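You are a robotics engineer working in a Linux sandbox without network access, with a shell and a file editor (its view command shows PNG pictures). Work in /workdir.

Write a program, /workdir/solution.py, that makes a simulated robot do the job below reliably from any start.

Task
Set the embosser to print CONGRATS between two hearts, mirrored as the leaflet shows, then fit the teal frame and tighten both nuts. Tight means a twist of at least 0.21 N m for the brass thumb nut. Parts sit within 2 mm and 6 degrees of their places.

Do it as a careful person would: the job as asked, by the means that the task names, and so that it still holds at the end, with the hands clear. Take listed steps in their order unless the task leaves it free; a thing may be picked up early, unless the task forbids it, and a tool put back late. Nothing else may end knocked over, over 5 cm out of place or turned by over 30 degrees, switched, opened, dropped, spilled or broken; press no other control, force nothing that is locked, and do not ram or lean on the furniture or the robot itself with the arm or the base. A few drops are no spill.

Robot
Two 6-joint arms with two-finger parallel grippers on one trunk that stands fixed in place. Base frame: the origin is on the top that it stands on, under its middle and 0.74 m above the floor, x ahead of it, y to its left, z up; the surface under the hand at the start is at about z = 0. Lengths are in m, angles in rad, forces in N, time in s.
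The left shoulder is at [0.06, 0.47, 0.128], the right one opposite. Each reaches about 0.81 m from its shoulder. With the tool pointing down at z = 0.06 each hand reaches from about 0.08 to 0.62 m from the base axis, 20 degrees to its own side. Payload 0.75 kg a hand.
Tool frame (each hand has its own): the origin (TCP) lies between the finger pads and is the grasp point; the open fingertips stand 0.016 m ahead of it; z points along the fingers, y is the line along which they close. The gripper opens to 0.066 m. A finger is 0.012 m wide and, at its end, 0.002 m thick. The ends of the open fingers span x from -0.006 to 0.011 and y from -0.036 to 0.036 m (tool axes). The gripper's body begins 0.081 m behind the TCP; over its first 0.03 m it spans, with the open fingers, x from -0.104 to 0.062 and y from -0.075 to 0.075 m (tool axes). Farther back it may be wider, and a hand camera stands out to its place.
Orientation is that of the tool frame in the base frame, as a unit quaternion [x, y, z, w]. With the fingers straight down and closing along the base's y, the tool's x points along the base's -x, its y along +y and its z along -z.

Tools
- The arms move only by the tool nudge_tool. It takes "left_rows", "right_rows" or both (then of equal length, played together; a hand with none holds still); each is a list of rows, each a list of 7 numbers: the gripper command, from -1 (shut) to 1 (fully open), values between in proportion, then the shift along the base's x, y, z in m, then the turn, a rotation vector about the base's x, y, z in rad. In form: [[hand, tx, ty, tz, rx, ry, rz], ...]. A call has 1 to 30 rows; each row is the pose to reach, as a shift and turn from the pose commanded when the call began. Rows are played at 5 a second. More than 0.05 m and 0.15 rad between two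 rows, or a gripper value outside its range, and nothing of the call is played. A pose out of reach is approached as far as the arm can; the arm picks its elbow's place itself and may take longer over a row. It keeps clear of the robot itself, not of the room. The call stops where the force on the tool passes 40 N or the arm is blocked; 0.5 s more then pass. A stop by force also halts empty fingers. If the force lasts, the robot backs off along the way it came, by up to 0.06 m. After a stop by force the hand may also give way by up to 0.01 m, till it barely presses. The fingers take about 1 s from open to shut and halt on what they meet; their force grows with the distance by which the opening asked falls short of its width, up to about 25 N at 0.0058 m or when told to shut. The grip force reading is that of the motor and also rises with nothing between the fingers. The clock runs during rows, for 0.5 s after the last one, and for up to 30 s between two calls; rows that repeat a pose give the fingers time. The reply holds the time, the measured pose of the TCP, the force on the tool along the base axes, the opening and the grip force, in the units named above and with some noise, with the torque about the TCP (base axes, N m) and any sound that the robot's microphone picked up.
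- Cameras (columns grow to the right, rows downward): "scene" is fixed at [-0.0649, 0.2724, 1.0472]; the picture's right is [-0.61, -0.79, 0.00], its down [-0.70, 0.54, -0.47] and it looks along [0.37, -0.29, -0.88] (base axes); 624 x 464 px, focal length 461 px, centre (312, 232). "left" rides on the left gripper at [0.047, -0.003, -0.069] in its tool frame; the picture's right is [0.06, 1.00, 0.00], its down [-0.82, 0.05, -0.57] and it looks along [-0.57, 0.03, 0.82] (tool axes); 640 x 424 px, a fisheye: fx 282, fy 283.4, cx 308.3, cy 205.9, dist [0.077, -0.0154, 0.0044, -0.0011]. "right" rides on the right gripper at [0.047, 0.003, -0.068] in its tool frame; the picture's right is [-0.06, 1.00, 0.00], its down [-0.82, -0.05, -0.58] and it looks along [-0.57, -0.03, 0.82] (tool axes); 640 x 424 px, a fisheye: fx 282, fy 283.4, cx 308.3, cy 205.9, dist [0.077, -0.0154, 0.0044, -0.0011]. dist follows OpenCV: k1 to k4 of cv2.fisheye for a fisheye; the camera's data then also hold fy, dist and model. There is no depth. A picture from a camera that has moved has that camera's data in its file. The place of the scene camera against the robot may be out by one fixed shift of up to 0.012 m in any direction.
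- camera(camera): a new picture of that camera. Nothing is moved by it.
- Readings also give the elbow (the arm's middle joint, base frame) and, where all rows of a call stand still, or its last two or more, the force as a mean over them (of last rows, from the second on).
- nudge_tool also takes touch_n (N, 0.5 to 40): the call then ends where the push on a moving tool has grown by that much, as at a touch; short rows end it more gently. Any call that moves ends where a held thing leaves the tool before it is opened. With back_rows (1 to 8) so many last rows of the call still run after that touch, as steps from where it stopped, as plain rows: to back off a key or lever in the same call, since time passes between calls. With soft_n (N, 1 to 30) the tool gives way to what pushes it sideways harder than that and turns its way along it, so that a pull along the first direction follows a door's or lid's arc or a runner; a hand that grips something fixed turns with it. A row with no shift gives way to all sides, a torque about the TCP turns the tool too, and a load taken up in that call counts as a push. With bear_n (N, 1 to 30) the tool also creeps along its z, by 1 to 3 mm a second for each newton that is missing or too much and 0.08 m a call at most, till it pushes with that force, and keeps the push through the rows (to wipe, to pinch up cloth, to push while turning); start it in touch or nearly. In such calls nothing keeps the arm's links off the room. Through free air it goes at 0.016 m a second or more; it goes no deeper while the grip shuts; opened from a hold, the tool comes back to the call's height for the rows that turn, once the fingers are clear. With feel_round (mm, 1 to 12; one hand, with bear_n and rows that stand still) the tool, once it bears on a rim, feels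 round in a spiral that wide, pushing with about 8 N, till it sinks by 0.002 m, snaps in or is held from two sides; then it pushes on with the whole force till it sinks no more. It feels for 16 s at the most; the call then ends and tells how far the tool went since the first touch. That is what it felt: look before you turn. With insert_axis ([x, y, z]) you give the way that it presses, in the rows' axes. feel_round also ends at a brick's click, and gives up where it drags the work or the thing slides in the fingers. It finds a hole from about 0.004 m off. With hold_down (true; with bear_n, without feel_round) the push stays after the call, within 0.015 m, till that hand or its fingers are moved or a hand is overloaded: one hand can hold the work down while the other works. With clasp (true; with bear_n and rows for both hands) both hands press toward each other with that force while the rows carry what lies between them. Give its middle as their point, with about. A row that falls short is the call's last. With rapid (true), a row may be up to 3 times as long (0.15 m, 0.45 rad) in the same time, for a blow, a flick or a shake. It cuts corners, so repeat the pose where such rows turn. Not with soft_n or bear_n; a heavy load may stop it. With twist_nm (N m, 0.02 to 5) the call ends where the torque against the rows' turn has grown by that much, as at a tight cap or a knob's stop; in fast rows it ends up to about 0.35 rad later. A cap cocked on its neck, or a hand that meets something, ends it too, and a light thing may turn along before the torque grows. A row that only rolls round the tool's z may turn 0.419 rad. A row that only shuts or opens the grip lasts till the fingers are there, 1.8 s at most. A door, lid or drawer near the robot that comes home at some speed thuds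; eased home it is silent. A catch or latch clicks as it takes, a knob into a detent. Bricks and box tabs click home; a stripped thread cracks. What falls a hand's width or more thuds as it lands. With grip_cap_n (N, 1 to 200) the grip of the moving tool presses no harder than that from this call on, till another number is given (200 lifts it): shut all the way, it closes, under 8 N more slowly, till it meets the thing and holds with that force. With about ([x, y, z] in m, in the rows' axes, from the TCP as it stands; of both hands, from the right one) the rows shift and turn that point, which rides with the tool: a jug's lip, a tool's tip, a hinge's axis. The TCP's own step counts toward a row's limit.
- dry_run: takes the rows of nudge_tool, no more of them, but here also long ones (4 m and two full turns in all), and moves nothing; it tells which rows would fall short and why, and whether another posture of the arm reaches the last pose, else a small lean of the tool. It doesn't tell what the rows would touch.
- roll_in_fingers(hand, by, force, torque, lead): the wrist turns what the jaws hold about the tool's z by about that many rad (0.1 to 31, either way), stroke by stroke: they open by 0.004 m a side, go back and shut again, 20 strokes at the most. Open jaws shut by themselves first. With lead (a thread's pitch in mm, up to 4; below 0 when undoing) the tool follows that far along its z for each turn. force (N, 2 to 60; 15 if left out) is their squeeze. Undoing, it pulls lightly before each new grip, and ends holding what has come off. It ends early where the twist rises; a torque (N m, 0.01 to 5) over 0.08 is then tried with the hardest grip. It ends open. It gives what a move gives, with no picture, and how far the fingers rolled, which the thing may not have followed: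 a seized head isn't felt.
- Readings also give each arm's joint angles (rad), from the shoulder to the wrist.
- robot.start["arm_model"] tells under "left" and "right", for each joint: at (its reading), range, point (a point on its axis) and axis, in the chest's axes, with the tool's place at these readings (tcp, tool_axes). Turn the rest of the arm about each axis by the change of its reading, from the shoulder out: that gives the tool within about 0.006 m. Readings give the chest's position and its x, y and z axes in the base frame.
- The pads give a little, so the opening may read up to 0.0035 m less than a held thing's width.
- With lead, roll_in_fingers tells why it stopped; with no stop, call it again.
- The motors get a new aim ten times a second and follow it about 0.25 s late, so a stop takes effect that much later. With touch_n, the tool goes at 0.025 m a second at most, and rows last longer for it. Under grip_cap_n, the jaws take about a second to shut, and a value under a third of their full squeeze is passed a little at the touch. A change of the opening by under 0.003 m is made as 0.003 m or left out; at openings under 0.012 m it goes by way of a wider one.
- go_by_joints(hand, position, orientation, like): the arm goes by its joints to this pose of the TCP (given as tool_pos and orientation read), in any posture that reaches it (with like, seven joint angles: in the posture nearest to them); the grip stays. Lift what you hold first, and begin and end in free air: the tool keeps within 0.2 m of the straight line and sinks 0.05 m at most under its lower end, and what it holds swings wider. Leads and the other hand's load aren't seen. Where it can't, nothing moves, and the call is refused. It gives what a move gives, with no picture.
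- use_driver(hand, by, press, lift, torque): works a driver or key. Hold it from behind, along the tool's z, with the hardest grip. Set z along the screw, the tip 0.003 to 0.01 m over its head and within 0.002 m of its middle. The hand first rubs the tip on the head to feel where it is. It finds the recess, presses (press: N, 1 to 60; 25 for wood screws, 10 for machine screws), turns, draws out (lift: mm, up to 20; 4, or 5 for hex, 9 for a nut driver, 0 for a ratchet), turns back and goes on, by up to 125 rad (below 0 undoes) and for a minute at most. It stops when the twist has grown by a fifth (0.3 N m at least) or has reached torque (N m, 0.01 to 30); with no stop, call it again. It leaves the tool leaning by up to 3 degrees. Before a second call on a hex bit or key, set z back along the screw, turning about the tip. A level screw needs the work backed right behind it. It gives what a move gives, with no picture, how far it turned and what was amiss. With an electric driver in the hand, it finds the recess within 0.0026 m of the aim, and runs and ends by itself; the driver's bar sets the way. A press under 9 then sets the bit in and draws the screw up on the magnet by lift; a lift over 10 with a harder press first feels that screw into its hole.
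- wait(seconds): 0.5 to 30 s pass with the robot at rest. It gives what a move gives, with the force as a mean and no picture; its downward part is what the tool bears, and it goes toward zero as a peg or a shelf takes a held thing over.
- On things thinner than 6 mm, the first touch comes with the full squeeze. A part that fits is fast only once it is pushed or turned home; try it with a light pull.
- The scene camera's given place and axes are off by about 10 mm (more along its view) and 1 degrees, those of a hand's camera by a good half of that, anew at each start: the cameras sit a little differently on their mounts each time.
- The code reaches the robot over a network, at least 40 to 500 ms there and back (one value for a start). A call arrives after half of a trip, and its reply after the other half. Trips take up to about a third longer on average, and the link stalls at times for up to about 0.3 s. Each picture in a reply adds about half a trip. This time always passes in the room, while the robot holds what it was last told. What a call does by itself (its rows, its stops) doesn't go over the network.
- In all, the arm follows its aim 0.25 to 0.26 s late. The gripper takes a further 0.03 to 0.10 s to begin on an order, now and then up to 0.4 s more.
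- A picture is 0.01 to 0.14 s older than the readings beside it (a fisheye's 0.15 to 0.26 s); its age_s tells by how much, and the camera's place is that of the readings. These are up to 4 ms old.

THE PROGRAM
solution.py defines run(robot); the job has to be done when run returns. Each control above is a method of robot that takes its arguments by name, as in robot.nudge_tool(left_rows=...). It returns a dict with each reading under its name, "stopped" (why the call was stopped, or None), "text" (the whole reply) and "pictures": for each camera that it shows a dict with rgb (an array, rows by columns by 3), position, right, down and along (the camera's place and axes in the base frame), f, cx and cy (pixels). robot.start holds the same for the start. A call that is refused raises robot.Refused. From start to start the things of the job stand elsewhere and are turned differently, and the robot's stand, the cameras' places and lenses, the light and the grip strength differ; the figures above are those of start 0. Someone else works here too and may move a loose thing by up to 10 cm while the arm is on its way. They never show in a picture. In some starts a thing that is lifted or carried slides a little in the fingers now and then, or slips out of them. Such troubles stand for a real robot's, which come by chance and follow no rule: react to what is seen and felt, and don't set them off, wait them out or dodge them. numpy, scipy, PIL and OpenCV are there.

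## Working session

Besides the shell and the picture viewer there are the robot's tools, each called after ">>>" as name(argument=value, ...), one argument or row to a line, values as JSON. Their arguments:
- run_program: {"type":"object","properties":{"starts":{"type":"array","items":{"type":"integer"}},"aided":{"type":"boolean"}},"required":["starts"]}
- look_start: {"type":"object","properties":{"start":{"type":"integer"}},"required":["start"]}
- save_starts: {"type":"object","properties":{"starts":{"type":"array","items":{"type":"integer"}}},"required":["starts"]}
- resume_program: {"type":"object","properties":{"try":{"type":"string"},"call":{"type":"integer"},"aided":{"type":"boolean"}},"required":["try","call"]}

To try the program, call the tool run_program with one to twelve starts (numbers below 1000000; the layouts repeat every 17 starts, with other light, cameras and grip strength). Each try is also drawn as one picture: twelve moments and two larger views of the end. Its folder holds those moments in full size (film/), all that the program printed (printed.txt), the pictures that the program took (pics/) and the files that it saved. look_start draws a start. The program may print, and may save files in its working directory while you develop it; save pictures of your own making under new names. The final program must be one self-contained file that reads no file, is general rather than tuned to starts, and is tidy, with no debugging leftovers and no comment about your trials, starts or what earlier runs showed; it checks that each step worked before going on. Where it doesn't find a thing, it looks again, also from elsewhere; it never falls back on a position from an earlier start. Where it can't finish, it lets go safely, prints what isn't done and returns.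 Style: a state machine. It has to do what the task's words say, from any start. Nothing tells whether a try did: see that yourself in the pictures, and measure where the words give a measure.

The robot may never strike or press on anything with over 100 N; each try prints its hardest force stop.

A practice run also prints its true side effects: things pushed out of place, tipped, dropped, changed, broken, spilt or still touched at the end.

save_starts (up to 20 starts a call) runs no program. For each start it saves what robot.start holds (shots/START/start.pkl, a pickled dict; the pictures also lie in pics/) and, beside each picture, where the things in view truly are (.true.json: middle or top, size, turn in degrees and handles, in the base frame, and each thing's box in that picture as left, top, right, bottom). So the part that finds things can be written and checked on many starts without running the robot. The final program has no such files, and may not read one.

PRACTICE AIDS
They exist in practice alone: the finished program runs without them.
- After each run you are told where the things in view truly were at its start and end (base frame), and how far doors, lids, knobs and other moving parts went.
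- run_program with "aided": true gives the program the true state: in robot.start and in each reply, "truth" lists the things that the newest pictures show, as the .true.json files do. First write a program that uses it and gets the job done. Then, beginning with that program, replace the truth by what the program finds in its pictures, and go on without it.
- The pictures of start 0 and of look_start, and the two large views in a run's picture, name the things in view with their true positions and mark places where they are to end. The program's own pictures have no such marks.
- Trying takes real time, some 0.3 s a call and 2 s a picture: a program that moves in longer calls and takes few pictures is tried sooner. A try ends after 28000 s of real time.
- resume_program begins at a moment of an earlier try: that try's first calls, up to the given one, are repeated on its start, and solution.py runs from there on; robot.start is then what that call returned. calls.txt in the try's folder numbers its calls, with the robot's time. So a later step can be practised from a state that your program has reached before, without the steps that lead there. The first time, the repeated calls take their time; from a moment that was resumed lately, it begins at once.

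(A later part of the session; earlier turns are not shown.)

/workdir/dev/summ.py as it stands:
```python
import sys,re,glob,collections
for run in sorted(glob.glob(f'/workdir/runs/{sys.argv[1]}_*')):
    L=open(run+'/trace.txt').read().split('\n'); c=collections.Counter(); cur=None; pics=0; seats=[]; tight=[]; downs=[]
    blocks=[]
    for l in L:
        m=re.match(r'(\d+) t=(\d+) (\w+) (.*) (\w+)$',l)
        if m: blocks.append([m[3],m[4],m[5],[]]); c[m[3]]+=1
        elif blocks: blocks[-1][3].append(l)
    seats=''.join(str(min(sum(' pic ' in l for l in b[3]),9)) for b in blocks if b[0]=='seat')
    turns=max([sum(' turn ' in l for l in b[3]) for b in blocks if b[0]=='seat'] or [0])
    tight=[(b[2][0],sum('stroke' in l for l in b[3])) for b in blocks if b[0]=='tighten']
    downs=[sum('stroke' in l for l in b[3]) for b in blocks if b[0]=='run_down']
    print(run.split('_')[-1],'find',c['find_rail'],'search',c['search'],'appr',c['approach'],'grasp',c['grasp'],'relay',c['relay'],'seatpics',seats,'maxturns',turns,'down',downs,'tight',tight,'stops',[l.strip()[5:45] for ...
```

>>> run_program(
  starts=[102,103,104,105,106,107,108,109,110,111,112,113],
)

```text
start 102: the program ran to its end; ended at 1398 s after 607 calls; force stops 0; side effects: none; picture: runs/037_start102/film.png
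truly, at the start (base frame, m): embosser rail middle [0.312, -0.127, 0.021], turned -89.0 degrees; heart tile middle [0.224, -0.059, 0.013], turned 88.0 degrees; letter c tile middle [0.252, 0.169, 0.013], turned -141.0 degrees; letter o tile middle [0.213, -0.189, 0.013], turned -85.0 degrees; letter n tile middle [0.226, 0.067, 0.013], turned 113.0 degrees; letter g tile middle [0.25, 0.225, 0.013], turned -159.0 degrees; letter r tile middle [0.17, -0.336, 0.013], turned -38.0 degrees; letter a tile middle [0.094, -0.205, 0.013], turned -20.0 degrees; letter t tile middle [0.166, -0.389, 0.013], turned -26.0 degrees; letter s tile middle [0.146, -0.136, 0.013], turned -135.0 degrees; heart tile middle [0.103, 0.011, 0.013], turned -133.0 degrees; clamp frame middle [0.4, -0.142, 0.005], turned -88.0 degrees; brass thumb nut middle [0.292, 0.106, 0.009], turned -1.0 degrees; brass thumb nut middle [0.277, -0.343, 0.009], turned -9.0 degrees; paper crimper leaflet middle [0.539, 0.475, 0.133], turned -90.0 degrees; hand wheel middle [0.403, 0.475, 0.014], turned 90.0 degrees
truly, at the end (base frame, m): embosser rail middle [0.311, -0.127, 0.021], turned -90.0 degrees; heart tile middle [0.311, -0.221, 0.027], turned -90.0 degrees; letter c tile middle [0.311, -0.2, 0.027], turned -90.0 degrees; letter o tile middle [0.311, -0.18, 0.027], turned -90.0 degrees; letter n tile middle [0.311, -0.158, 0.027], turned 90.0 degrees; letter g tile middle [0.311, -0.137, 0.027], turned -90.0 degrees; letter r tile middle [0.311, -0.117, 0.027], turned -90.0 degrees; letter a tile middle [0.311, -0.096, 0.027], turned -90.0 degrees; letter t tile middle [0.311, -0.075, 0.027], turned -90.0 degrees; letter s tile middle [0.311, -0.054, 0.027], turned 90.0 degrees; heart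 tile middle [0.312, -0.033, 0.027], turned -90.0 degrees; clamp frame middle [0.311, -0.127, 0.025], turned -90.0 degrees; brass thumb nut middle [0.311, 0.016, 0.039], turned -65.0 degrees; brass thumb nut middle [0.311, -0.27, 0.039], turned 165.0 degrees; hand wheel middle [0.403, 0.475, 0.014], turned 90.0 degrees; drive roller middle [0.379, 0.296, 0.068], turned -90.0 degrees
truly, parts that move: pink fudge box inner wall turns from 90 (shut) to 0 (open) degrees: -0 at the start, -0 to -0 on the way, -0 at the end
the right nut holds a twist of 0.28 N m
the left nut holds a twist of 0.28 N m
the job is done
errors [array([ 1.2,  0.1, -0.2, -2.1,  1.2, -2.7]), array([-0.6, -0. , -0. ,  0.7,  3. ,  1.2])] clock 1397.8

start 103: the program ran to its end; ended at 1257 s after 576 calls; force stops 0; side effects: none; picture: runs/037_start103/film.png
truly, at the start (base frame, m): embosser rail middle [0.301, -0.098, 0.021], turned -95.0 degrees; heart tile middle [0.181, 0.106, 0.013], turned 96.0 degrees; letter c tile middle [0.134, -0.292, 0.013], turned 25.0 degrees; letter o tile middle [0.195, -0.187, 0.013], turned -36.0 degrees; letter n tile middle [0.202, -0.02, 0.013], turned -112.0 degrees; letter g tile middle [0.16, 0.061, 0.013], turned -6.0 degrees; letter r tile middle [0.431, -0.469, 0.013], turned 11.0 degrees; letter a tile middle [0.161, -0.139, 0.013], turned -134.0 degrees; letter t tile middle [0.377, -0.477, 0.013], turned 66.0 degrees; letter s tile middle [0.174, -0.093, 0.013], turned -167.0 degrees; heart tile middle [0.27, 0.139, 0.013], turned 31.0 degrees; clamp frame middle [0.387, -0.123, 0.005], turned -88.0 degrees; brass thumb nut middle [0.398, 0.092, 0.009], turned 82.0 degrees; brass thumb nut middle [0.404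, -0.379, 0.009], turned -153.0 degrees; paper crimper leaflet middle [0.539, 0.475, 0.133], turned -90.0 degrees; hand wheel middle [0.403, 0.475, 0.014], turned 90.0 degrees
truly, at the end (base frame, m): embosser rail middle [0.293, -0.096, 0.021], turned -94.0 degrees; heart tile middle [0.286, -0.191, 0.027], turned -94.0 degrees; letter c tile middle [0.288, -0.17, 0.027], turned -94.0 degrees; letter o tile middle [0.289, -0.148, 0.027], turned -94.0 degrees; letter n tile middle [0.29, -0.128, 0.027], turned 86.0 degrees; letter g tile middle [0.292, -0.107, 0.027], turned -94.0 degrees; letter r tile middle [0.293, -0.086, 0.027], turned -94.0 degrees; letter a tile middle [0.294, -0.065, 0.027], turned -94.0 degrees; letter t tile middle [0.296, -0.044, 0.027], turned -94.0 degrees; letter s tile middle [0.298, -0.023, 0.027], turned 86.0 degrees; heart tile middle [0.299, -0.002, 0.027], turned -94.0 degrees; clamp frame middle [0.293, -0.095, 0.025], turned -94.0 degrees; brass thumb nut middle [0.303, 0.046, 0.039], turned 13.0 degrees; brass thumb nut middle [0.283, -0.239, 0.039], turned -105.0 degrees; hand wheel middle [0.403, 0.475, 0.014], turned 90.0 degrees; bearing plate middle [0.193, 0.475, 0.005], turned -90.0 degrees
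truly, parts that move: pink fudge box inner wall turns from 90 (shut) to 0 (open) degrees: -0 at the start, -0 to -0 on the way, -0 at the end; pink fudge box left front ear turns from 90 (shut) to 0 (open) degrees: -0 at the start, -0 to -0 on the way, -0 at the end
the right nut holds a twist of 0.28 N m
the left nut holds a twist of 0.28 N m
the job is done
errors [array([ 0. ,  0.1,  0.1, -1.1, -0.5, -1. ]), array([-1. , -0.5,  0.4,  3.1, -1.3, -0.4])] clock 1257.2

start 104: the program ran to its end; ended at 1506 s after 612 calls; force stops 0; side effects: none; picture: runs/037_start104/film.png
truly, at the start (base frame, m): embosser rail middle [0.401, -0.161, 0.021], turned -99.0 degrees; heart tile middle [0.242, 0.044, 0.013], turned 11.0 degrees; letter c tile middle [0.239, -0.204, 0.013], turned 9.0 degrees; letter o tile middle [0.504, -0.404, 0.013], turned -119.0 degrees; letter n tile middle [0.56, 0.083, 0.013], turned -43.0 degrees; letter g tile middle [0.217, -0.058, 0.013], turned 122.0 degrees; letter r tile middle [0.414, -0.444, 0.013], turned -101.0 degrees; letter a tile middle [0.306, -0.225, 0.013], turned -9.0 degrees; letter t tile middle [0.38, -0.38, 0.013], turned -116.0 degrees; letter s tile middle [0.463, 0.087, 0.013], turned 12.0 degrees; heart tile middle [0.331, -0.462, 0.013], turned 114.0 degrees; clamp frame middle [0.493, -0.195, 0.005], turned -90.0 degrees; brass thumb nut middle [0.505, 0.053, 0.009], turned -86.0 degrees; brass thumb nut middle [0.516, -0.475, 0.009], turned 28.0 degrees; letter p tile middle [0.443, -0.4, 0.013], turned -97.0 degrees; spacer sleeve middle [0.479, 0.184, 0.066], turned -90.0 degrees
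truly, at the end (base frame, m): embosser rail middle [0.399, -0.161, 0.021], turned -101.0 degrees; heart tile middle [0.418, -0.068, 0.027], turned -102.0 degrees; letter c tile middle [0.384, -0.233, 0.027], turned -101.0 degrees; letter o tile middle [0.388, -0.212, 0.027], turned -101.0 degrees; letter n tile middle [0.392, -0.192, 0.027], turned 79.0 degrees; letter g tile middle [0.396, -0.171, 0.027], turned -101.0 degrees; letter r tile middle [0.401, -0.15, 0.027], turned -101.0 degrees; letter a tile middle [0.405, -0.13, 0.027], turned -101.0 degrees; letter t tile middle [0.409, -0.109, 0.027], turned -101.0 degrees; letter s tile middle [0.413, -0.089, 0.027], turned -101.0 degrees; heart tile middle [0.38, -0.253, 0.027], turned -101.0 degrees; clamp frame middle [0.399, -0.16, 0.025], turned -102.0 degrees; brass thumb nut middle [0.427, -0.021, 0.039], turned -177.0 degrees; brass thumb nut middle [0.371, -0.301, 0.039], turned -161.0 degrees; bearing plate middle [0.293, 0.425, 0.005], turned -90.0 degrees; steel thumb nut middle [0.333, 0.565, 0.009], turned 90.0 degrees
truly, parts that move: pink fudge box inner wall turns from 90 (shut) to 0 (open) degrees: -0 at the start, -0 to -0 on the way, -0 at the end
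the right nut holds a twist of 0.28 N m
the left nut holds a twist of 0.28 N m
the job is done
errors [array([ 0.4,  0.2, -0.6,  2.1, -2.4, -0.6]), array([-1.4, -0.5,  0.4,  0.3,  1.4, -1.7])] clock 1505.5

start 105: the program ran to its end; ended at 1473 s after 670 calls; force stops 0; side effects: none; picture: runs/037_start105/film.png
truly, at the start (base frame, m): embosser rail middle [0.401, -0.125, 0.021], turned -90.0 degrees; heart tile middle [0.32, -0.114, 0.013], turned 168.0 degrees; letter c tile middle [0.381, -0.322, 0.013], turned -175.0 degrees; letter o tile middle [0.306, -0.169, 0.013], turned 26.0 degrees; letter n tile middle [0.377, 0.1, 0.013], turned 95.0 degrees; letter g tile middle [0.345, 0.147, 0.013], turned -51.0 degrees; letter r tile middle [0.298, -0.39, 0.013], turned -135.0 degrees; letter a tile middle [0.196, -0.346, 0.013], turned 24.0 degrees; letter t tile middle [0.555, -0.428, 0.013], turned -40.0 degrees; letter s tile middle [0.195, 0.007, 0.013], turned -178.0 degrees; heart tile middle [0.213, -0.269, 0.013], turned -89.0 degrees; clamp frame middle [0.5, -0.161, 0.005], turned -93.0 degrees; brass thumb nut middle [0.5, 0.039, 0.009], turned 137.0 degrees; brass thumb nut middle [0.613, -0.379, 0.009], turned 78.0 degrees; brass bush middle [0.417, 0.234, 0.027], turned -90.0 degrees; spacer sleeve middle [0.479, 0.234, 0.066], turned -90.0 degrees
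truly, at the end (base frame, m): embosser rail middle [0.393, -0.123, 0.021], turned -92.0 degrees; heart tile middle [0.39, -0.218, 0.027], turned -92.0 degrees; letter c tile middle [0.391, -0.196, 0.027], turned -92.0 degrees; letter o tile middle [0.391, -0.176, 0.027], turned -92.0 degrees; letter n tile middle [0.392, -0.155, 0.027], turned -92.0 degrees; letter g tile middle [0.393, -0.133, 0.027], turned -92.0 degrees; letter r tile middle [0.394, -0.112, 0.027], turned -92.0 degrees; letter a tile middle [0.395, -0.092, 0.027], turned -92.0 degrees; letter t tile middle [0.395, -0.07, 0.027], turned -92.0 degrees; letter s tile middle [0.396, -0.05, 0.027], turned -92.0 degrees; heart tile middle [0.397, -0.029, 0.027], turned -92.0 degrees; clamp frame middle [0.394, -0.122, 0.025], turned -92.0 degrees; brass thumb nut middle [0.398, 0.02, 0.039], turned -46.0 degrees; brass thumb nut middle [0.388, -0.266, 0.039], turned -171.0 degrees; steel thumb nut middle [0.333, 0.335, 0.009], turned 90.0 degrees; brass bush middle [0.417, 0.296, 0.027], turned -90.0 degrees
truly, parts that move: pink fudge box inner wall turns from 90 (shut) to 0 (open) degrees: -0 at the start, -0 to -0 on the way, -0 at the end; pink fudge box wall top turns from 90 (shut) to 0 (open) degrees: -0 at the start, -0 to -0 on the way, -0 at the end
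the right nut holds a twist of 0.28 N m
the left nut holds a twist of 0.28 N m
the job is done
errors [array([ 1.7, -0. , -0.1, -3.8, -1.4, -2.9]), array([ 0.4,  0.2, -0.5, -1.4,  0.4, -1.8])] clock 1472.8

start 106: the program ran to its end; ended at 460 s after 173 calls; force stops 0; side effects: none; picture: runs/037_start106/film.png
truly, at the start (base frame, m): embosser rail middle [0.306, -0.111, 0.021], turned -90.0 degrees; heart tile middle [0.17, -0.013, 0.013], turned -70.0 degrees; letter c tile middle [0.346, -0.506, 0.013], turned -105.0 degrees; letter o tile middle [0.116, -0.335, 0.013], turned 176.0 degrees; letter n tile middle [0.225, -0.216, 0.013], turned -37.0 degrees; letter g tile middle [0.425, 0.165, 0.013], turned 170.0 degrees; letter r tile middle [0.13, -0.266, 0.013], turned -7.0 degrees; letter a tile middle [0.215, -0.166, 0.013], turned 62.0 degrees; letter t tile middle [0.231, -0.328, 0.013], turned 167.0 degrees; letter s tile middle [0.169, -0.069, 0.013], turned -146.0 degrees; heart tile middle [0.306, 0.117, 0.013], turned -130.0 degrees; clamp frame middle [0.393, -0.145, 0.005], turned -90.0 degrees; brass thumb nut middle [0.376, 0.089, 0.009], turned 16.0 degrees; brass thumb nut middle [0.285, -0.368, 0.009], turned 85.0 degrees; paper crimper leaflet middle [0.539, 0.475, 0.133], turned -90.0 degrees; hand wheel middle [0.403, 0.475, 0.014], turned 90.0 degrees
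truly, at the end (base frame, m): embosser rail middle [0.306, -0.111, 0.021], turned -90.0 degrees; heart tile middle [0.305, -0.206, 0.027], turned -91.0 degrees; letter c tile middle [0.306, -0.185, 0.027], turned -90.0 degrees; letter o tile middle [0.217, -0.035, 0.013], turned -140.0 degrees; letter n tile middle [0.225, -0.216, 0.013], turned -37.0 degrees; letter g tile middle [0.425, 0.165, 0.013], turned 170.0 degrees; letter r tile middle [0.13, -0.266, 0.013], turned -7.0 degrees; letter a tile middle [0.215, -0.166, 0.013], turned 62.0 degrees; letter t tile middle [0.231, -0.328, 0.013], turned 167.0 degrees; letter s tile middle [0.169, -0.069, 0.013], turned -146.0 degrees; heart tile middle [0.306, 0.117, 0.013], turned -130.0 degrees; clamp frame middle [0.393, -0.145, 0.005], turned -90.0 degrees; brass thumb nut middle [0.376, 0.089, 0.009], turned 16.0 degrees; brass thumb nut middle [0.285, -0.368, 0.009], turned 85.0 degrees; hand wheel middle [0.403, 0.475, 0.014], turned 90.0 degrees; drive roller middle [0.379, 0.296, 0.068], turned -90.0 degrees
truly, parts that move: pink fudge box inner wall turns from 90 (shut) to 0 (open) degrees: -0 at the start, -0 to -0 on the way, -0 at the end; pink fudge box front wall turns from 90 (shut) to 0 (open) degrees: -0 at the start, -0 to -0 on the way, -0 at the end; pink fudge box left side turns from 90 (shut) to 0 (open) degrees: -0 at the start, -0 to -0 on the way, -0 at the end; pink fudge box left front ear turns from 90 (shut) to 0 (open) degrees: -0 at the start, -0 to -0 on the way, -0 at the end; pink fudge box right front ear turns from 90 (shut) to 0 (open) degrees: -0 at the start, -0 to -0 on the way, -0 at the end; pink fudge box wall top turns from 90 (shut) to 0 (open) degrees: -0 at the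 start, -0 to -0 on the way, -0 at the end
not done: tile 3 (O)
not done: tile 4 (N)
not done: tile 5 (G)
not done: tile 6 (R)
not done: tile 7 (A)
not done: tile 8 (T)
not done: tile 9 (S)
not done: tile 10 (heart)
not done: the frame
not done: the right nut
not done: the left nut
not found: R
errors [array([ 0.6,  0. , -0.1, -0.9, -0. , -1.6]), array([-1.7, -0.6,  0.4,  3.7,  1.3, -1. ])] clock 460.0

start 107: the program ran to its end; ended at 1332 s after 604 calls; force stops 0; side effects: none; picture: runs/037_start107/film.png
truly, at the start (base frame, m): embosser rail middle [0.344, -0.213, 0.021], turned 92.0 degrees; heart tile middle [0.138, -0.164, 0.013], turned -142.0 degrees; letter c tile middle [0.303, -0.426, 0.013], turned 82.0 degrees; letter o tile middle [0.25, -0.557, 0.013], turned -41.0 degrees; letter n tile middle [0.253, -0.168, 0.013], turned -50.0 degrees; letter g tile middle [0.226, 0.041, 0.013], turned -110.0 degrees; letter r tile middle [0.198, -0.265, 0.013], turned -140.0 degrees; letter a tile middle [0.277, -0.09, 0.013], turned 146.0 degrees; letter t tile middle [0.319, -0.503, 0.013], turned -87.0 degrees; letter s tile middle [0.153, -0.106, 0.013], turned 108.0 degrees; heart tile middle [0.34, -0.002, 0.013], turned 93.0 degrees; clamp frame middle [0.455, -0.178, 0.005], turned -91.0 degrees; brass thumb nut middle [0.491, 0.113, 0.009], turned -20.0 degrees; brass thumb nut middle [0.467, -0.392, 0.009], turned 103.0 degrees; idle roller middle [0.429, 0.604, 0.061], turned -90.0 degrees; hand wheel middle [0.453, 0.425, 0.014], turned 90.0 degrees
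truly, at the end (base frame, m): embosser rail middle [0.341, -0.214, 0.021], turned 91.0 degrees; heart tile middle [0.338, -0.12, 0.027], turned -89.0 degrees; letter c tile middle [0.342, -0.287, 0.027], turned -89.0 degrees; letter o tile middle [0.342, -0.266, 0.027], turned -89.0 degrees; letter n tile middle [0.342, -0.245, 0.027], turned -89.0 degrees; letter g tile middle [0.341, -0.224, 0.027], turned -89.0 degrees; letter r tile middle [0.34, -0.203, 0.027], turned -88.0 degrees; letter a tile middle [0.34, -0.182, 0.027], turned -89.0 degrees; letter t tile middle [0.34, -0.161, 0.027], turned -88.0 degrees; letter s tile middle [0.339, -0.14, 0.027], turned 91.0 degrees; heart tile middle [0.343, -0.308, 0.027], turned -89.0 degrees; clamp frame middle [0.341, -0.213, 0.025], turned -89.0 degrees; brass thumb nut middle [0.337, -0.071, 0.039], turned 158.0 degrees; brass thumb nut middle [0.345, -0.357, 0.039], turned 143.0 degrees; bearing plate middle [0.243, 0.425, 0.005], turned -90.0 degrees; steel thumb nut middle [0.283, 0.565, 0.009], turned 90.0 degrees
truly, parts that move: pink fudge box inner wall turns from 90 (shut) to 0 (open) degrees: -0 at the start, -0 to -0 on the way, -0 at the end; pink fudge box wall top turns from 90 (shut) to 0 (open) degrees: -0 at the start, -0 to -0 on the way, -0 at the end
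the right nut holds a twist of 0.28 N m
the left nut holds a twist of 0.26 N m
the job is done
errors [array([ 0.8,  0.1, -0.1, -2.7, -0.3,  3.6]), array([-0.5,  0.2, -1. ,  1.6,  0.6,  1.3])] clock 1332.1

start 108: the program ran to its end; ended at 1333 s after 612 calls; force stops 0; side effects: none; picture: runs/037_start108/film.png
truly, at the start (base frame, m): embosser rail middle [0.411, -0.162, 0.021], turned -91.0 degrees; heart tile middle [0.176, 0.048, 0.013], turned 179.0 degrees; letter c tile middle [0.236, -0.315, 0.013], turned -162.0 degrees; letter o tile middle [0.5, -0.471, 0.013], turned 80.0 degrees; letter n tile middle [0.25, -0.123, 0.013], turned 101.0 degrees; letter g tile middle [0.335, 0.041, 0.013], turned 54.0 degrees; letter r tile middle [0.34, -0.142, 0.013], turned -88.0 degrees; letter a tile middle [0.289, -0.221, 0.013], turned -175.0 degrees; letter t tile middle [0.615, -0.417, 0.013], turned -29.0 degrees; letter s tile middle [0.157, -0.17, 0.013], turned 103.0 degrees; heart tile middle [0.297, -0.098, 0.013], turned -21.0 degrees; clamp frame middle [0.49, -0.124, 0.005], turned -88.0 degrees; brass thumb nut middle [0.388, 0.123, 0.009], turned 123.0 degrees; brass thumb nut middle [0.4, -0.49, 0.009], turned 60.0 degrees; letter p tile middle [0.443, -0.35, 0.013], turned -97.0 degrees; hand wheel middle [0.503, 0.475, 0.014], turned 90.0 degrees
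truly, at the end (base frame, m): embosser rail middle [0.378, -0.169, 0.021], turned -79.0 degrees; heart tile middle [0.36, -0.076, 0.027], turned -79.0 degrees; letter c tile middle [0.392, -0.241, 0.027], turned -79.0 degrees; letter o tile middle [0.388, -0.22, 0.027], turned 101.0 degrees; letter n tile middle [0.384, -0.2, 0.027], turned 101.0 degrees; letter g tile middle [0.38, -0.179, 0.027], turned -79.0 degrees; letter r tile middle [0.376, -0.159, 0.027], turned -79.0 degrees; letter a tile middle [0.373, -0.138, 0.027], turned -79.0 degrees; letter t tile middle [0.368, -0.118, 0.027], turned -79.0 degrees; letter s tile middle [0.364, -0.097, 0.027], turned 101.0 degrees; heart tile middle [0.396, -0.261, 0.027], turned -79.0 degrees; clamp frame middle [0.379, -0.168, 0.025], turned -79.0 degrees; brass thumb nut middle [0.351, -0.029, 0.039], turned -15.0 degrees; brass thumb nut middle [0.405, -0.309, 0.039], turned -109.0 degrees; bearing plate middle [0.293, 0.475, 0.005], turned -90.0 degrees; steel thumb nut middle [0.333, 0.335, 0.009], turned 90.0 degrees
truly, parts that move: pink fudge box inner wall turns from 90 (shut) to 0 (open) degrees: -0 at the start, -0 to -0 on the way, -0 at the end; pink fudge box wall top turns from 90 (shut) to 0 (open) degrees: -0 at the start, -0 to -0 on the way, -0 at the end; pink fudge box left front ear turns from 90 (shut) to 0 (open) degrees: -0 at the start, -0 to -0 on the way, -0 at the end
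the right nut holds a twist of 0.28 N m
the left nut holds a twist of 0.28 N m
the job is done
errors [array([-1.4, -0.3, -0.2,  3.3, -0.1, -1.5]), array([ 1. , -0.7,  0.7, -2.1, -2.5, -1.5])] clock 1332.5

start 109: the program ran to its end; ended at 1349 s after 500 calls; force stops 0; side effects: none; picture: runs/037_start109/film.png
truly, at the start (base frame, m): embosser rail middle [0.355, -0.18, 0.021], turned -84.0 degrees; heart tile middle [0.251, -0.18, 0.013], turned -143.0 degrees; letter c tile middle [0.211, -0.428, 0.013], turned -33.0 degrees; letter o tile middle [0.139, -0.213, 0.013], turned -131.0 degrees; letter n tile middle [0.182, 0.054, 0.013], turned 150.0 degrees; letter g tile middle [0.241, -0.006, 0.013], turned -6.0 degrees; letter r tile middle [0.306, -0.438, 0.013], turned 150.0 degrees; letter a tile middle [0.353, -0.456, 0.013], turned -148.0 degrees; letter t tile middle [0.497, -0.486, 0.013], turned -20.0 degrees; letter s tile middle [0.415, 0.1, 0.013], turned -122.0 degrees; heart tile middle [0.145, -0.132, 0.013], turned 14.0 degrees; clamp frame middle [0.443, -0.195, 0.005], turned -90.0 degrees; brass thumb nut middle [0.44, 0.003, 0.009], turned 176.0 degrees; brass thumb nut middle [0.408, -0.485, 0.009], turned 143.0 degrees; letter p tile middle [0.393, -0.4, 0.013], turned -97.0 degrees; brass bush middle [0.367, 0.184, 0.027], turned -90.0 degrees
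truly, at the end (base frame, m): embosser rail middle [0.355, -0.18, 0.021], turned -84.0 degrees; heart tile middle [0.365, -0.275, 0.027], turned -84.0 degrees; letter c tile middle [0.363, -0.253, 0.027], turned -84.0 degrees; letter o tile middle [0.36, -0.233, 0.027], turned 96.0 degrees; letter n tile middle [0.358, -0.212, 0.027], turned 96.0 degrees; letter g tile middle [0.356, -0.191, 0.027], turned -84.0 degrees; letter r tile middle [0.354, -0.17, 0.027], turned -84.0 degrees; letter a tile middle [0.352, -0.149, 0.027], turned -84.0 degrees; letter t tile middle [0.35, -0.128, 0.027], turned -84.0 degrees; letter s tile middle [0.348, -0.107, 0.027], turned 96.0 degrees; heart tile middle [0.346, -0.086, 0.027], turned -85.0 degrees; clamp frame middle [0.356, -0.18, 0.025], turned -84.0 degrees; brass thumb nut middle [0.44, 0.003, 0.009], turned 176.0 degrees; brass thumb nut middle [0.368, -0.329, 0.046], turned -159.0 degrees; letter p tile middle [0.393, -0.4, 0.013], turned -97.0 degrees; letter e tile middle [0.238, -0.315, 0.013], turned -86.0 degrees
truly, parts that move: pink fudge box inner wall turns from 90 (shut) to 0 (open) degrees: -0 at the start, -0 to -0 on the way, -0 at the end; pink fudge box left front ear turns from 90 (shut) to 0 (open) degrees: -0 at the start, -0 to -0 on the way, -0 at the end; pink fudge box wall top turns from 90 (shut) to 0 (open) degrees: -0 at the start, -0 to -0 on the way, -0 at the end; pink fudge box right front ear turns from 90 (shut) to 0 (open) degrees: -0 at the start, -0 to -0 on the way, -0 at the end
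CARRY: stopped in row 30 (right hand): the held thing left the tool; the commanded pose is now the measured one
not done: the right nut
not done: the left nut
not found: nut
errors [array([-0.4,  0.1, -0.2,  0.1,  0.3,  0.9]), array([ 0. , -0.1, -0.3,  0.5, -0.7, -3.6])] clock 1348.8

start 110: the program ran to its end; ended at 1360 s after 550 calls; force stops 0; side effects: none; picture: runs/037_start110/film.png
truly, at the start (base frame, m): embosser rail middle [0.307, -0.14, 0.021], turned -88.0 degrees; heart tile middle [0.085, -0.124, 0.013], turned -25.0 degrees; letter c tile middle [0.204, -0.154, 0.013], turned 103.0 degrees; letter o tile middle [0.07, -0.281, 0.013], turned -179.0 degrees; letter n tile middle [0.128, -0.136, 0.013], turned 175.0 degrees; letter g tile middle [0.164, 0.099, 0.013], turned 20.0 degrees; letter r tile middle [0.238, -0.262, 0.013], turned -174.0 degrees; letter a tile middle [0.211, -0.112, 0.013], turned 109.0 degrees; letter t tile middle [0.23, -0.445, 0.013], turned 157.0 degrees; letter s tile middle [0.252, 0.063, 0.013], turned 31.0 degrees; heart tile middle [0.145, -0.081, 0.013], turned 58.0 degrees; clamp frame middle [0.394, -0.143, 0.005], turned -92.0 degrees; brass thumb nut middle [0.323, 0.095, 0.009], turned 88.0 degrees; brass thumb nut middle [0.415, -0.404, 0.009], turned 68.0 degrees; paper crimper leaflet middle [0.539, 0.475, 0.133], turned -90.0 degrees; hand wheel middle [0.403, 0.475, 0.014], turned 90.0 degrees
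truly, at the end (base frame, m): embosser rail middle [0.308, -0.141, 0.021], turned -91.0 degrees; heart tile middle [0.31, -0.047, 0.027], turned -91.0 degrees; letter c tile middle [0.307, -0.215, 0.027], turned -91.0 degrees; letter o tile middle [0.307, -0.193, 0.027], turned 89.0 degrees; letter n tile middle [0.308, -0.172, 0.027], turned 89.0 degrees; letter g tile middle [0.308, -0.152, 0.027], turned -91.0 degrees; letter r tile middle [0.308, -0.13, 0.027], turned -91.0 degrees; letter a tile middle [0.309, -0.11, 0.027], turned -91.0 degrees; letter t tile middle [0.309, -0.089, 0.027], turned -90.0 degrees; letter s tile middle [0.309, -0.068, 0.027], turned 89.0 degrees; heart tile middle [0.307, -0.235, 0.027], turned -91.0 degrees; clamp frame middle [0.308, -0.141, 0.025], turned -91.0 degrees; brass thumb nut middle [0.31, 0.002, 0.039], turned 20.0 degrees; brass thumb nut middle [0.306, -0.284, 0.039], turned -112.0 degrees; hand wheel middle [0.403, 0.475, 0.014], turned 90.0 degrees; drive roller middle [0.379, 0.296, 0.068], turned -90.0 degrees
truly, parts that move: pink fudge box inner wall turns from 90 (shut) to 0 (open) degrees: -0 at the start, -0 to -0 on the way, -0 at the end
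the right nut holds a twist of 0.28 N m
the left nut holds a twist of 0.28 N m
the job is done
errors [array([-0.3,  0.1, -0.7,  1.1,  1.8,  1.3]), array([ 1.4,  0.6, -0.4, -4.4,  0.9,  1.7])] clock 1359.5

start 111: the program ran to its end; ended at 1816 s after 794 calls; force stops 0; side effects: none; picture: runs/037_start111/film.png
truly, at the start (base frame, m): embosser rail middle [0.319, -0.169, 0.021], turned -88.0 degrees; heart tile middle [0.163, -0.049, 0.013], turned 27.0 degrees; letter c tile middle [0.187, -0.185, 0.013], turned 54.0 degrees; letter o tile middle [0.043, -0.204, 0.013], turned 0.0 degrees; letter n tile middle [0.232, -0.133, 0.013], turned 80.0 degrees; letter g tile middle [0.21, -0.08, 0.013], turned 63.0 degrees; letter r tile middle [0.144, -0.366, 0.013], turned -46.0 degrees; letter a tile middle [0.194, 0.059, 0.013], turned 13.0 degrees; letter t tile middle [0.181, -0.246, 0.013], turned -158.0 degrees; letter s tile middle [0.236, 0.035, 0.013], turned -157.0 degrees; heart tile middle [0.211, -0.473, 0.013], turned 116.0 degrees; clamp frame middle [0.4, -0.189, 0.005], turned -91.0 degrees; brass thumb nut middle [0.307, 0.069, 0.009], turned 85.0 degrees; brass thumb nut middle [0.414, -0.405, 0.009], turned 115.0 degrees; paper crimper leaflet middle [0.539, 0.425, 0.133], turned -90.0 degrees; idle roller middle [0.379, 0.604, 0.061], turned -90.0 degrees
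truly, at the end (base frame, m): embosser rail middle [0.302, -0.166, 0.021], turned -85.0 degrees; heart tile middle [0.31, -0.26, 0.027], turned -85.0 degrees; letter c tile middle [0.308, -0.239, 0.027], turned -85.0 degrees; letter o tile middle [0.307, -0.218, 0.027], turned -85.0 degrees; letter n tile middle [0.305, -0.197, 0.027], turned 95.0 degrees; letter g tile middle [0.303, -0.177, 0.027], turned -85.0 degrees; letter r tile middle [0.301, -0.155, 0.027], turned -85.0 degrees; letter a tile middle [0.3, -0.134, 0.027], turned -85.0 degrees; letter t tile middle [0.297, -0.114, 0.027], turned -85.0 degrees; letter s tile middle [0.296, -0.093, 0.027], turned 95.0 degrees; heart tile middle [0.294, -0.072, 0.027], turned -85.0 degrees; clamp frame middle [0.302, -0.166, 0.025], turned -85.0 degrees; brass thumb nut middle [0.29, -0.023, 0.039], turned 51.0 degrees; brass thumb nut middle [0.314, -0.308, 0.039], turned -61.0 degrees; idle roller middle [0.379, 0.604, 0.061], turned -90.0 degrees; letter p tile middle [0.343, -0.4, 0.013], turned -97.0 degrees
the right nut holds a twist of 0.24 N m
the left nut holds a twist of 0.22 N m
the job is done
errors [array([ 0.8,  0.3, -0.3, -2. , -0.3, -2.1]), array([-0.3,  0.2, -0.8,  0.9,  0.4,  3.5])] clock 1816.3

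start 112: the program ran to its end; ended at 1482 s after 602 calls; force stops 0; side effects: none; picture: runs/037_start112/film.png
truly, at the start (base frame, m): embosser rail middle [0.358, -0.175, 0.021], turned -87.0 degrees; heart tile middle [0.273, 0.137, 0.013], turned 170.0 degrees; letter o tile middle [0.229, -0.245, 0.013], turned 102.0 degrees; letter n tile middle [0.318, 0.024, 0.013], turned -21.0 degrees; letter g tile middle [0.336, 0.115, 0.013], turned -31.0 degrees; letter r tile middle [0.16, -0.139, 0.013], turned 152.0 degrees; letter a tile middle [0.226, -0.149, 0.013], turned 46.0 degrees; letter t tile middle [0.162, -0.331, 0.013], turned 124.0 degrees; letter s tile middle [0.26, -0.095, 0.013], turned 48.0 degrees; heart tile middle [0.251, -0.504, 0.013], turned -5.0 degrees; clamp frame middle [0.449, -0.186, 0.005], turned -90.0 degrees; brass thumb nut middle [0.403, 0.051, 0.009], turned -123.0 degrees; brass thumb nut middle [0.356, -0.466, 0.009], turned 92.0 degrees; idle roller middle [0.429, 0.604, 0.061], turned -90.0 degrees; hand wheel middle [0.453, 0.425, 0.014], turned 90.0 degrees; brass bush middle [0.367, 0.604, 0.027], turned -90.0 degrees
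truly, at the end (base frame, m): embosser rail middle [0.352, -0.174, 0.021], turned -86.0 degrees; heart tile middle [0.346, -0.081, 0.027], turned -86.0 degrees; letter c tile middle [0.356, -0.248, 0.027], turned -86.0 degrees; letter o tile middle [0.355, -0.227, 0.027], turned 94.0 degrees; letter n tile middle [0.354, -0.206, 0.027], turned -86.0 degrees; letter g tile middle [0.352, -0.185, 0.027], turned -87.0 degrees; letter r tile middle [0.351, -0.164, 0.027], turned -87.0 degrees; letter a tile middle [0.35, -0.143, 0.027], turned -86.0 degrees; letter t tile middle [0.349, -0.122, 0.027], turned -86.0 degrees; letter s tile middle [0.347, -0.101, 0.027], turned -86.0 degrees; heart tile middle [0.358, -0.269, 0.027], turned -86.0 degrees; clamp frame middle [0.352, -0.173, 0.025], turned -86.0 degrees; brass thumb nut middle [0.343, -0.032, 0.039], turned 116.0 degrees; brass thumb nut middle [0.361, -0.317, 0.039], turned -90.0 degrees; bearing plate middle [0.243, 0.425, 0.005], turned -90.0 degrees; steel thumb nut middle [0.283, 0.565, 0.009], turned 90.0 degrees
truly, parts that move: pink fudge box inner wall turns from 90 (shut) to 0 (open) degrees: -0 at the start, -0 to -0 on the way, -0 at the end; pink fudge box left front ear turns from 90 (shut) to 0 (open) degrees: -0 at the start, -0 to -0 on the way, -0 at the end
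the right nut holds a twist of 0.28 N m
the left nut holds a twist of 0.28 N m
the job is done
errors [array([-1.1, -0.3, -0.1,  3.7, -1.4, -0.4]), array([ 1.1,  0.1, -0. , -4.3, -1.2,  1.6])] clock 1482.2

start 113: the program ran to its end; ended at 1158 s after 444 calls; force stops 0; side effects: none; picture: runs/037_start113/film.png
truly, at the start (base frame, m): embosser rail middle [0.365, -0.081, 0.021], turned 94.0 degrees; heart tile middle [0.134, -0.093, 0.013], turned -25.0 degrees; letter c tile middle [0.219, -0.224, 0.013], turned -35.0 degrees; letter o tile middle [0.296, -0.106, 0.013], turned 154.0 degrees; letter n tile middle [0.327, 0.129, 0.013], turned 178.0 degrees; letter g tile middle [0.276, -0.209, 0.013], turned -57.0 degrees; letter r tile middle [0.221, -0.344, 0.013], turned -157.0 degrees; letter a tile middle [0.268, -0.409, 0.013], turned -19.0 degrees; letter t tile middle [0.388, -0.355, 0.013], turned 136.0 degrees; letter s tile middle [0.256, -0.019, 0.013], turned -146.0 degrees; heart tile middle [0.196, -0.109, 0.013], turned 37.0 degrees; clamp frame middle [0.477, -0.122, 0.005], turned -96.0 degrees; brass thumb nut middle [0.585, 0.172, 0.009], turned -168.0 degrees; brass thumb nut middle [0.503, -0.414, 0.009], turned 92.0 degrees; brass bush middle [0.417, 0.234, 0.027], turned -90.0 degrees; spacer sleeve middle [0.479, 0.234, 0.066], turned -90.0 degrees
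truly, at the end (base frame, m): embosser rail middle [0.365, -0.081, 0.021], turned 94.0 degrees; heart tile middle [0.359, 0.013, 0.027], turned -87.0 degrees; letter c tile middle [0.37, -0.155, 0.027], turned -86.0 degrees; letter o tile middle [0.369, -0.134, 0.027], turned 94.0 degrees; letter n tile middle [0.367, -0.113, 0.027], turned 94.0 degrees; letter g tile middle [0.366, -0.092, 0.027], turned -86.0 degrees; letter r tile middle [0.365, -0.071, 0.027], turned -86.0 degrees; letter a tile middle [0.363, -0.05, 0.027], turned -86.0 degrees; letter t tile middle [0.361, -0.029, 0.027], turned -86.0 degrees; letter s tile middle [0.36, -0.008, 0.027], turned 94.0 degrees; heart tile middle [0.371, -0.175, 0.027], turned -86.0 degrees; clamp frame middle [0.365, -0.08, 0.025], turned -86.0 degrees; brass thumb nut middle [0.585, 0.172, 0.009], turned -168.0 degrees; brass thumb nut middle [0.489, -0.36, 0.014], turned 42.0 degrees; bearing plate middle [0.293, 0.475, 0.005], turned -90.0 degrees; steel thumb nut middle [0.333, 0.335, 0.009], turned 90.0 degrees
truly, parts that move: pink fudge box inner wall turns from 90 (shut) to 0 (open) degrees: -0 at the start, -0 to -0 on the way, -0 at the end; pink fudge box wall top turns from 90 (shut) to 0 (open) degrees: -0 at the start, -0 to -0 on the way, -0 at the end; pink fudge box right front ear turns from 90 (shut) to 0 (open) degrees: -0 at the start, -0 to -0 on the way, -0 at the end; pink fudge box left front ear turns from 90 (shut) to 0 (open) degrees: -0 at the start, -0 to -0 on the way, -0 at the end; pink fudge box right side turns from 90 (shut) to 0 (open) degrees: -0 at the start, -0 to -0 on the way, -0 at the end
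CARRY: stopped in row 14 (right hand): the held thing left the tool; the commanded pose is now the measured one
not done: the right nut
not done: the left nut
not found: nut
errors [array([ 2.1, -0.2,  0.1, -4.3, -2.1,  0.5]), array([ 0.6,  0.4, -0.7, -2.4,  0.5,  2.4])] clock 1157.7
```

```bash
cd /workdir; for s in 109 113; do echo == $s; grep -B12 -A12 "held thing left" runs/037_start$s/trace.txt | cut -c1-170; done; python3 dev/summ.py 037
```

```text
== 109
   turn 303 [4.] got [ 0.1  0.2  0.9 -0.4 -2.2  1.3] at [-0.1  0.7  1.3  0.8  0.6  0.1]
305 t=743 verify the frame right
   pic 306 right rail:91/98 frame:73/81 ♥:48/55 R:82/87 A:91/102 G:75/79 O:64/75 N:72/77 C:59/66 T:55/56 parts EPnn
   done True [ 0.  0. -0.  0. -0. -0.]
306 t=743 choose the frame right
   grip right [ 407.9 -486.5    0. ] direct True cost 0.0 open 0.046 q [-0.04, 0.19, 2.07, -0.0, 0.88, 2.06] cpu 3.1
306 t=743 approach the right nut right
   pic 309 right  parts EPn[n]
309 t=753 grasp the right nut right
   opening 0.0269
312 t=762 choose the right nut right
312 t=762 carry the right nut right
   STOP stopped in row 30 (right hand): the held thing left the tool; the commanded pose is now the measured
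313 t=770 recover the right nut right
   pic 316 right rail:41/41 frame:35/37 parts E[P]n
316 t=773 choose the right nut right
316 t=773 search the right nut right
   pic 318 right rail:104/104 frame:83/90 ♥:60/62 G:76/78 O:74/74 N:75/80 C:71/73 parts E[P]n[n]
318 t=778 choose the right nut right
   grip right [ 340.  -389.5   -0.1] direct True cost 0.0 open 0.046 q [0.29, 0.04, 2.28, -0.0, 0.82, 0.26] cpu 2.8
318 t=778 approach the right nut right
   pic 321 right rail:28/28 frame:34/34 parts E[P]n[n]
321 t=786 grasp the right nut right
   opening 0.0267
325 t=797 choose the right nut right
== 113
   turn 318 [1.6] got [-0.1  0.3  0.2  0.8 -0.2 -0.2] at [ 0.1  0.6  0.5  1.7 -0.3 -0.1]
320 t=724 verify the frame right
   pic 321 right rail:95/97 frame:76/81 G:79/81 O:67/74 T:49/50 R:85/85 ♥:43/47 C:57/66 A:101/103 N:68/77 parts EPnn
   done True [ 0.  0.  0. -0.  0.  0.]
321 t=724 choose the frame right
   grip right [ 509.  -411.5    0. ] direct True cost 0.0 open 0.046 q [0.09, 0.48, 1.6, 0.08, 1.1, 2.25] cpu 4.0
321 t=724 approach the right nut right
   pic 324 right  parts E[P][n]n
324 t=736 grasp the right nut right
   opening 0.0267
328 t=746 choose the right nut right
328 t=746 carry the right nut right
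   STOP stopped in row 14 (right hand): the held thing left the tool; the commanded pose is now the measured
329 t=750 recover the right nut right
   pic 333 right  parts En[P]
333 t=756 choose the right nut right
333 t=756 search the right nut right
   pic 335 right rail:53/53 frame:26/37! ♥:56/60 C:66/67 parts En[P]
335 t=760 choose the right nut right
335 t=760 search the right nut right
   pic 337 right  parts EnP
337 t=764 choose the right nut right
337 t=764 search the right nut right
   pic 339 right  parts En[P]
339 t=770 choose the right nut right
start102 find 1 search 0 appr 17 grasp 17 relay 4 seatpics 1111121211222 maxturns 8 down [14, 14] tight [('r', 8), ('l', 8)] stops []
start103 find 1 search 1 appr 15 grasp 14 relay 1 seatpics 1111113221522 maxturns 12 down [13, 15] tight [('r', 8), ('l', 8)] stops []
start104 find 1 search 0 appr 15 grasp 15 relay 2 seatpics 1111121111326 maxturns 10 down [14, 16] tight [('r', 9), ('r', 8)] stops []
start105 find 2 search 1 appr 17 grasp 15 relay 2 seatpics 1122246111222 maxturns 32 down [14, 15] tight [('r', 8), ('l', 8)] stops []
start106 find 1 search 51 appr 3 grasp 3 relay 1 seatpics 11 maxturns 5 down [] tight [] stops []
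start107 find 1 search 1 appr 14 grasp 13 relay 0 seatpics 1111131121324 maxturns 13 down [15, 16] tight [('r', 9), ('r', 10)] stops []
start108 find 1 search 0 appr 14 grasp 14 relay 1 seatpics 2112211121226 maxturns 12 down [14, 16] tight [('r', 8), ('r', 8)] stops []
start109 find 1 search 60 appr 18 grasp 17 relay 2 seatpics 11112111113222 maxturns 11 down [] tight [] stops ['stopped in row 30 (right hand): the held']
start110 find 1 search 2 appr 15 grasp 13 relay 0 seatpics 1111111111222 maxturns 8 down [14, 14] tight [('r', 8), ('l', 8)] stops []
start111 find 1 search 0 appr 15 grasp 15 relay 2 seatpics 1111112111223 maxturns 11 down [14, 15, 1] tight [('r', 14), ('l', 22), ('l', 17)] stops []
start112 find 1 search 1 appr 17 grasp 15 relay 2 seatpics 1111111111322 maxturns 8 down [13, 15] tight [('r', 8), ('l', 8)] stops []
start113 find 1 search 51 appr 13 grasp 13 relay 1 seatpics 11111192213 maxturns 17 down [] tight [] stops ['stopped in row 14 (right hand): the held']
```

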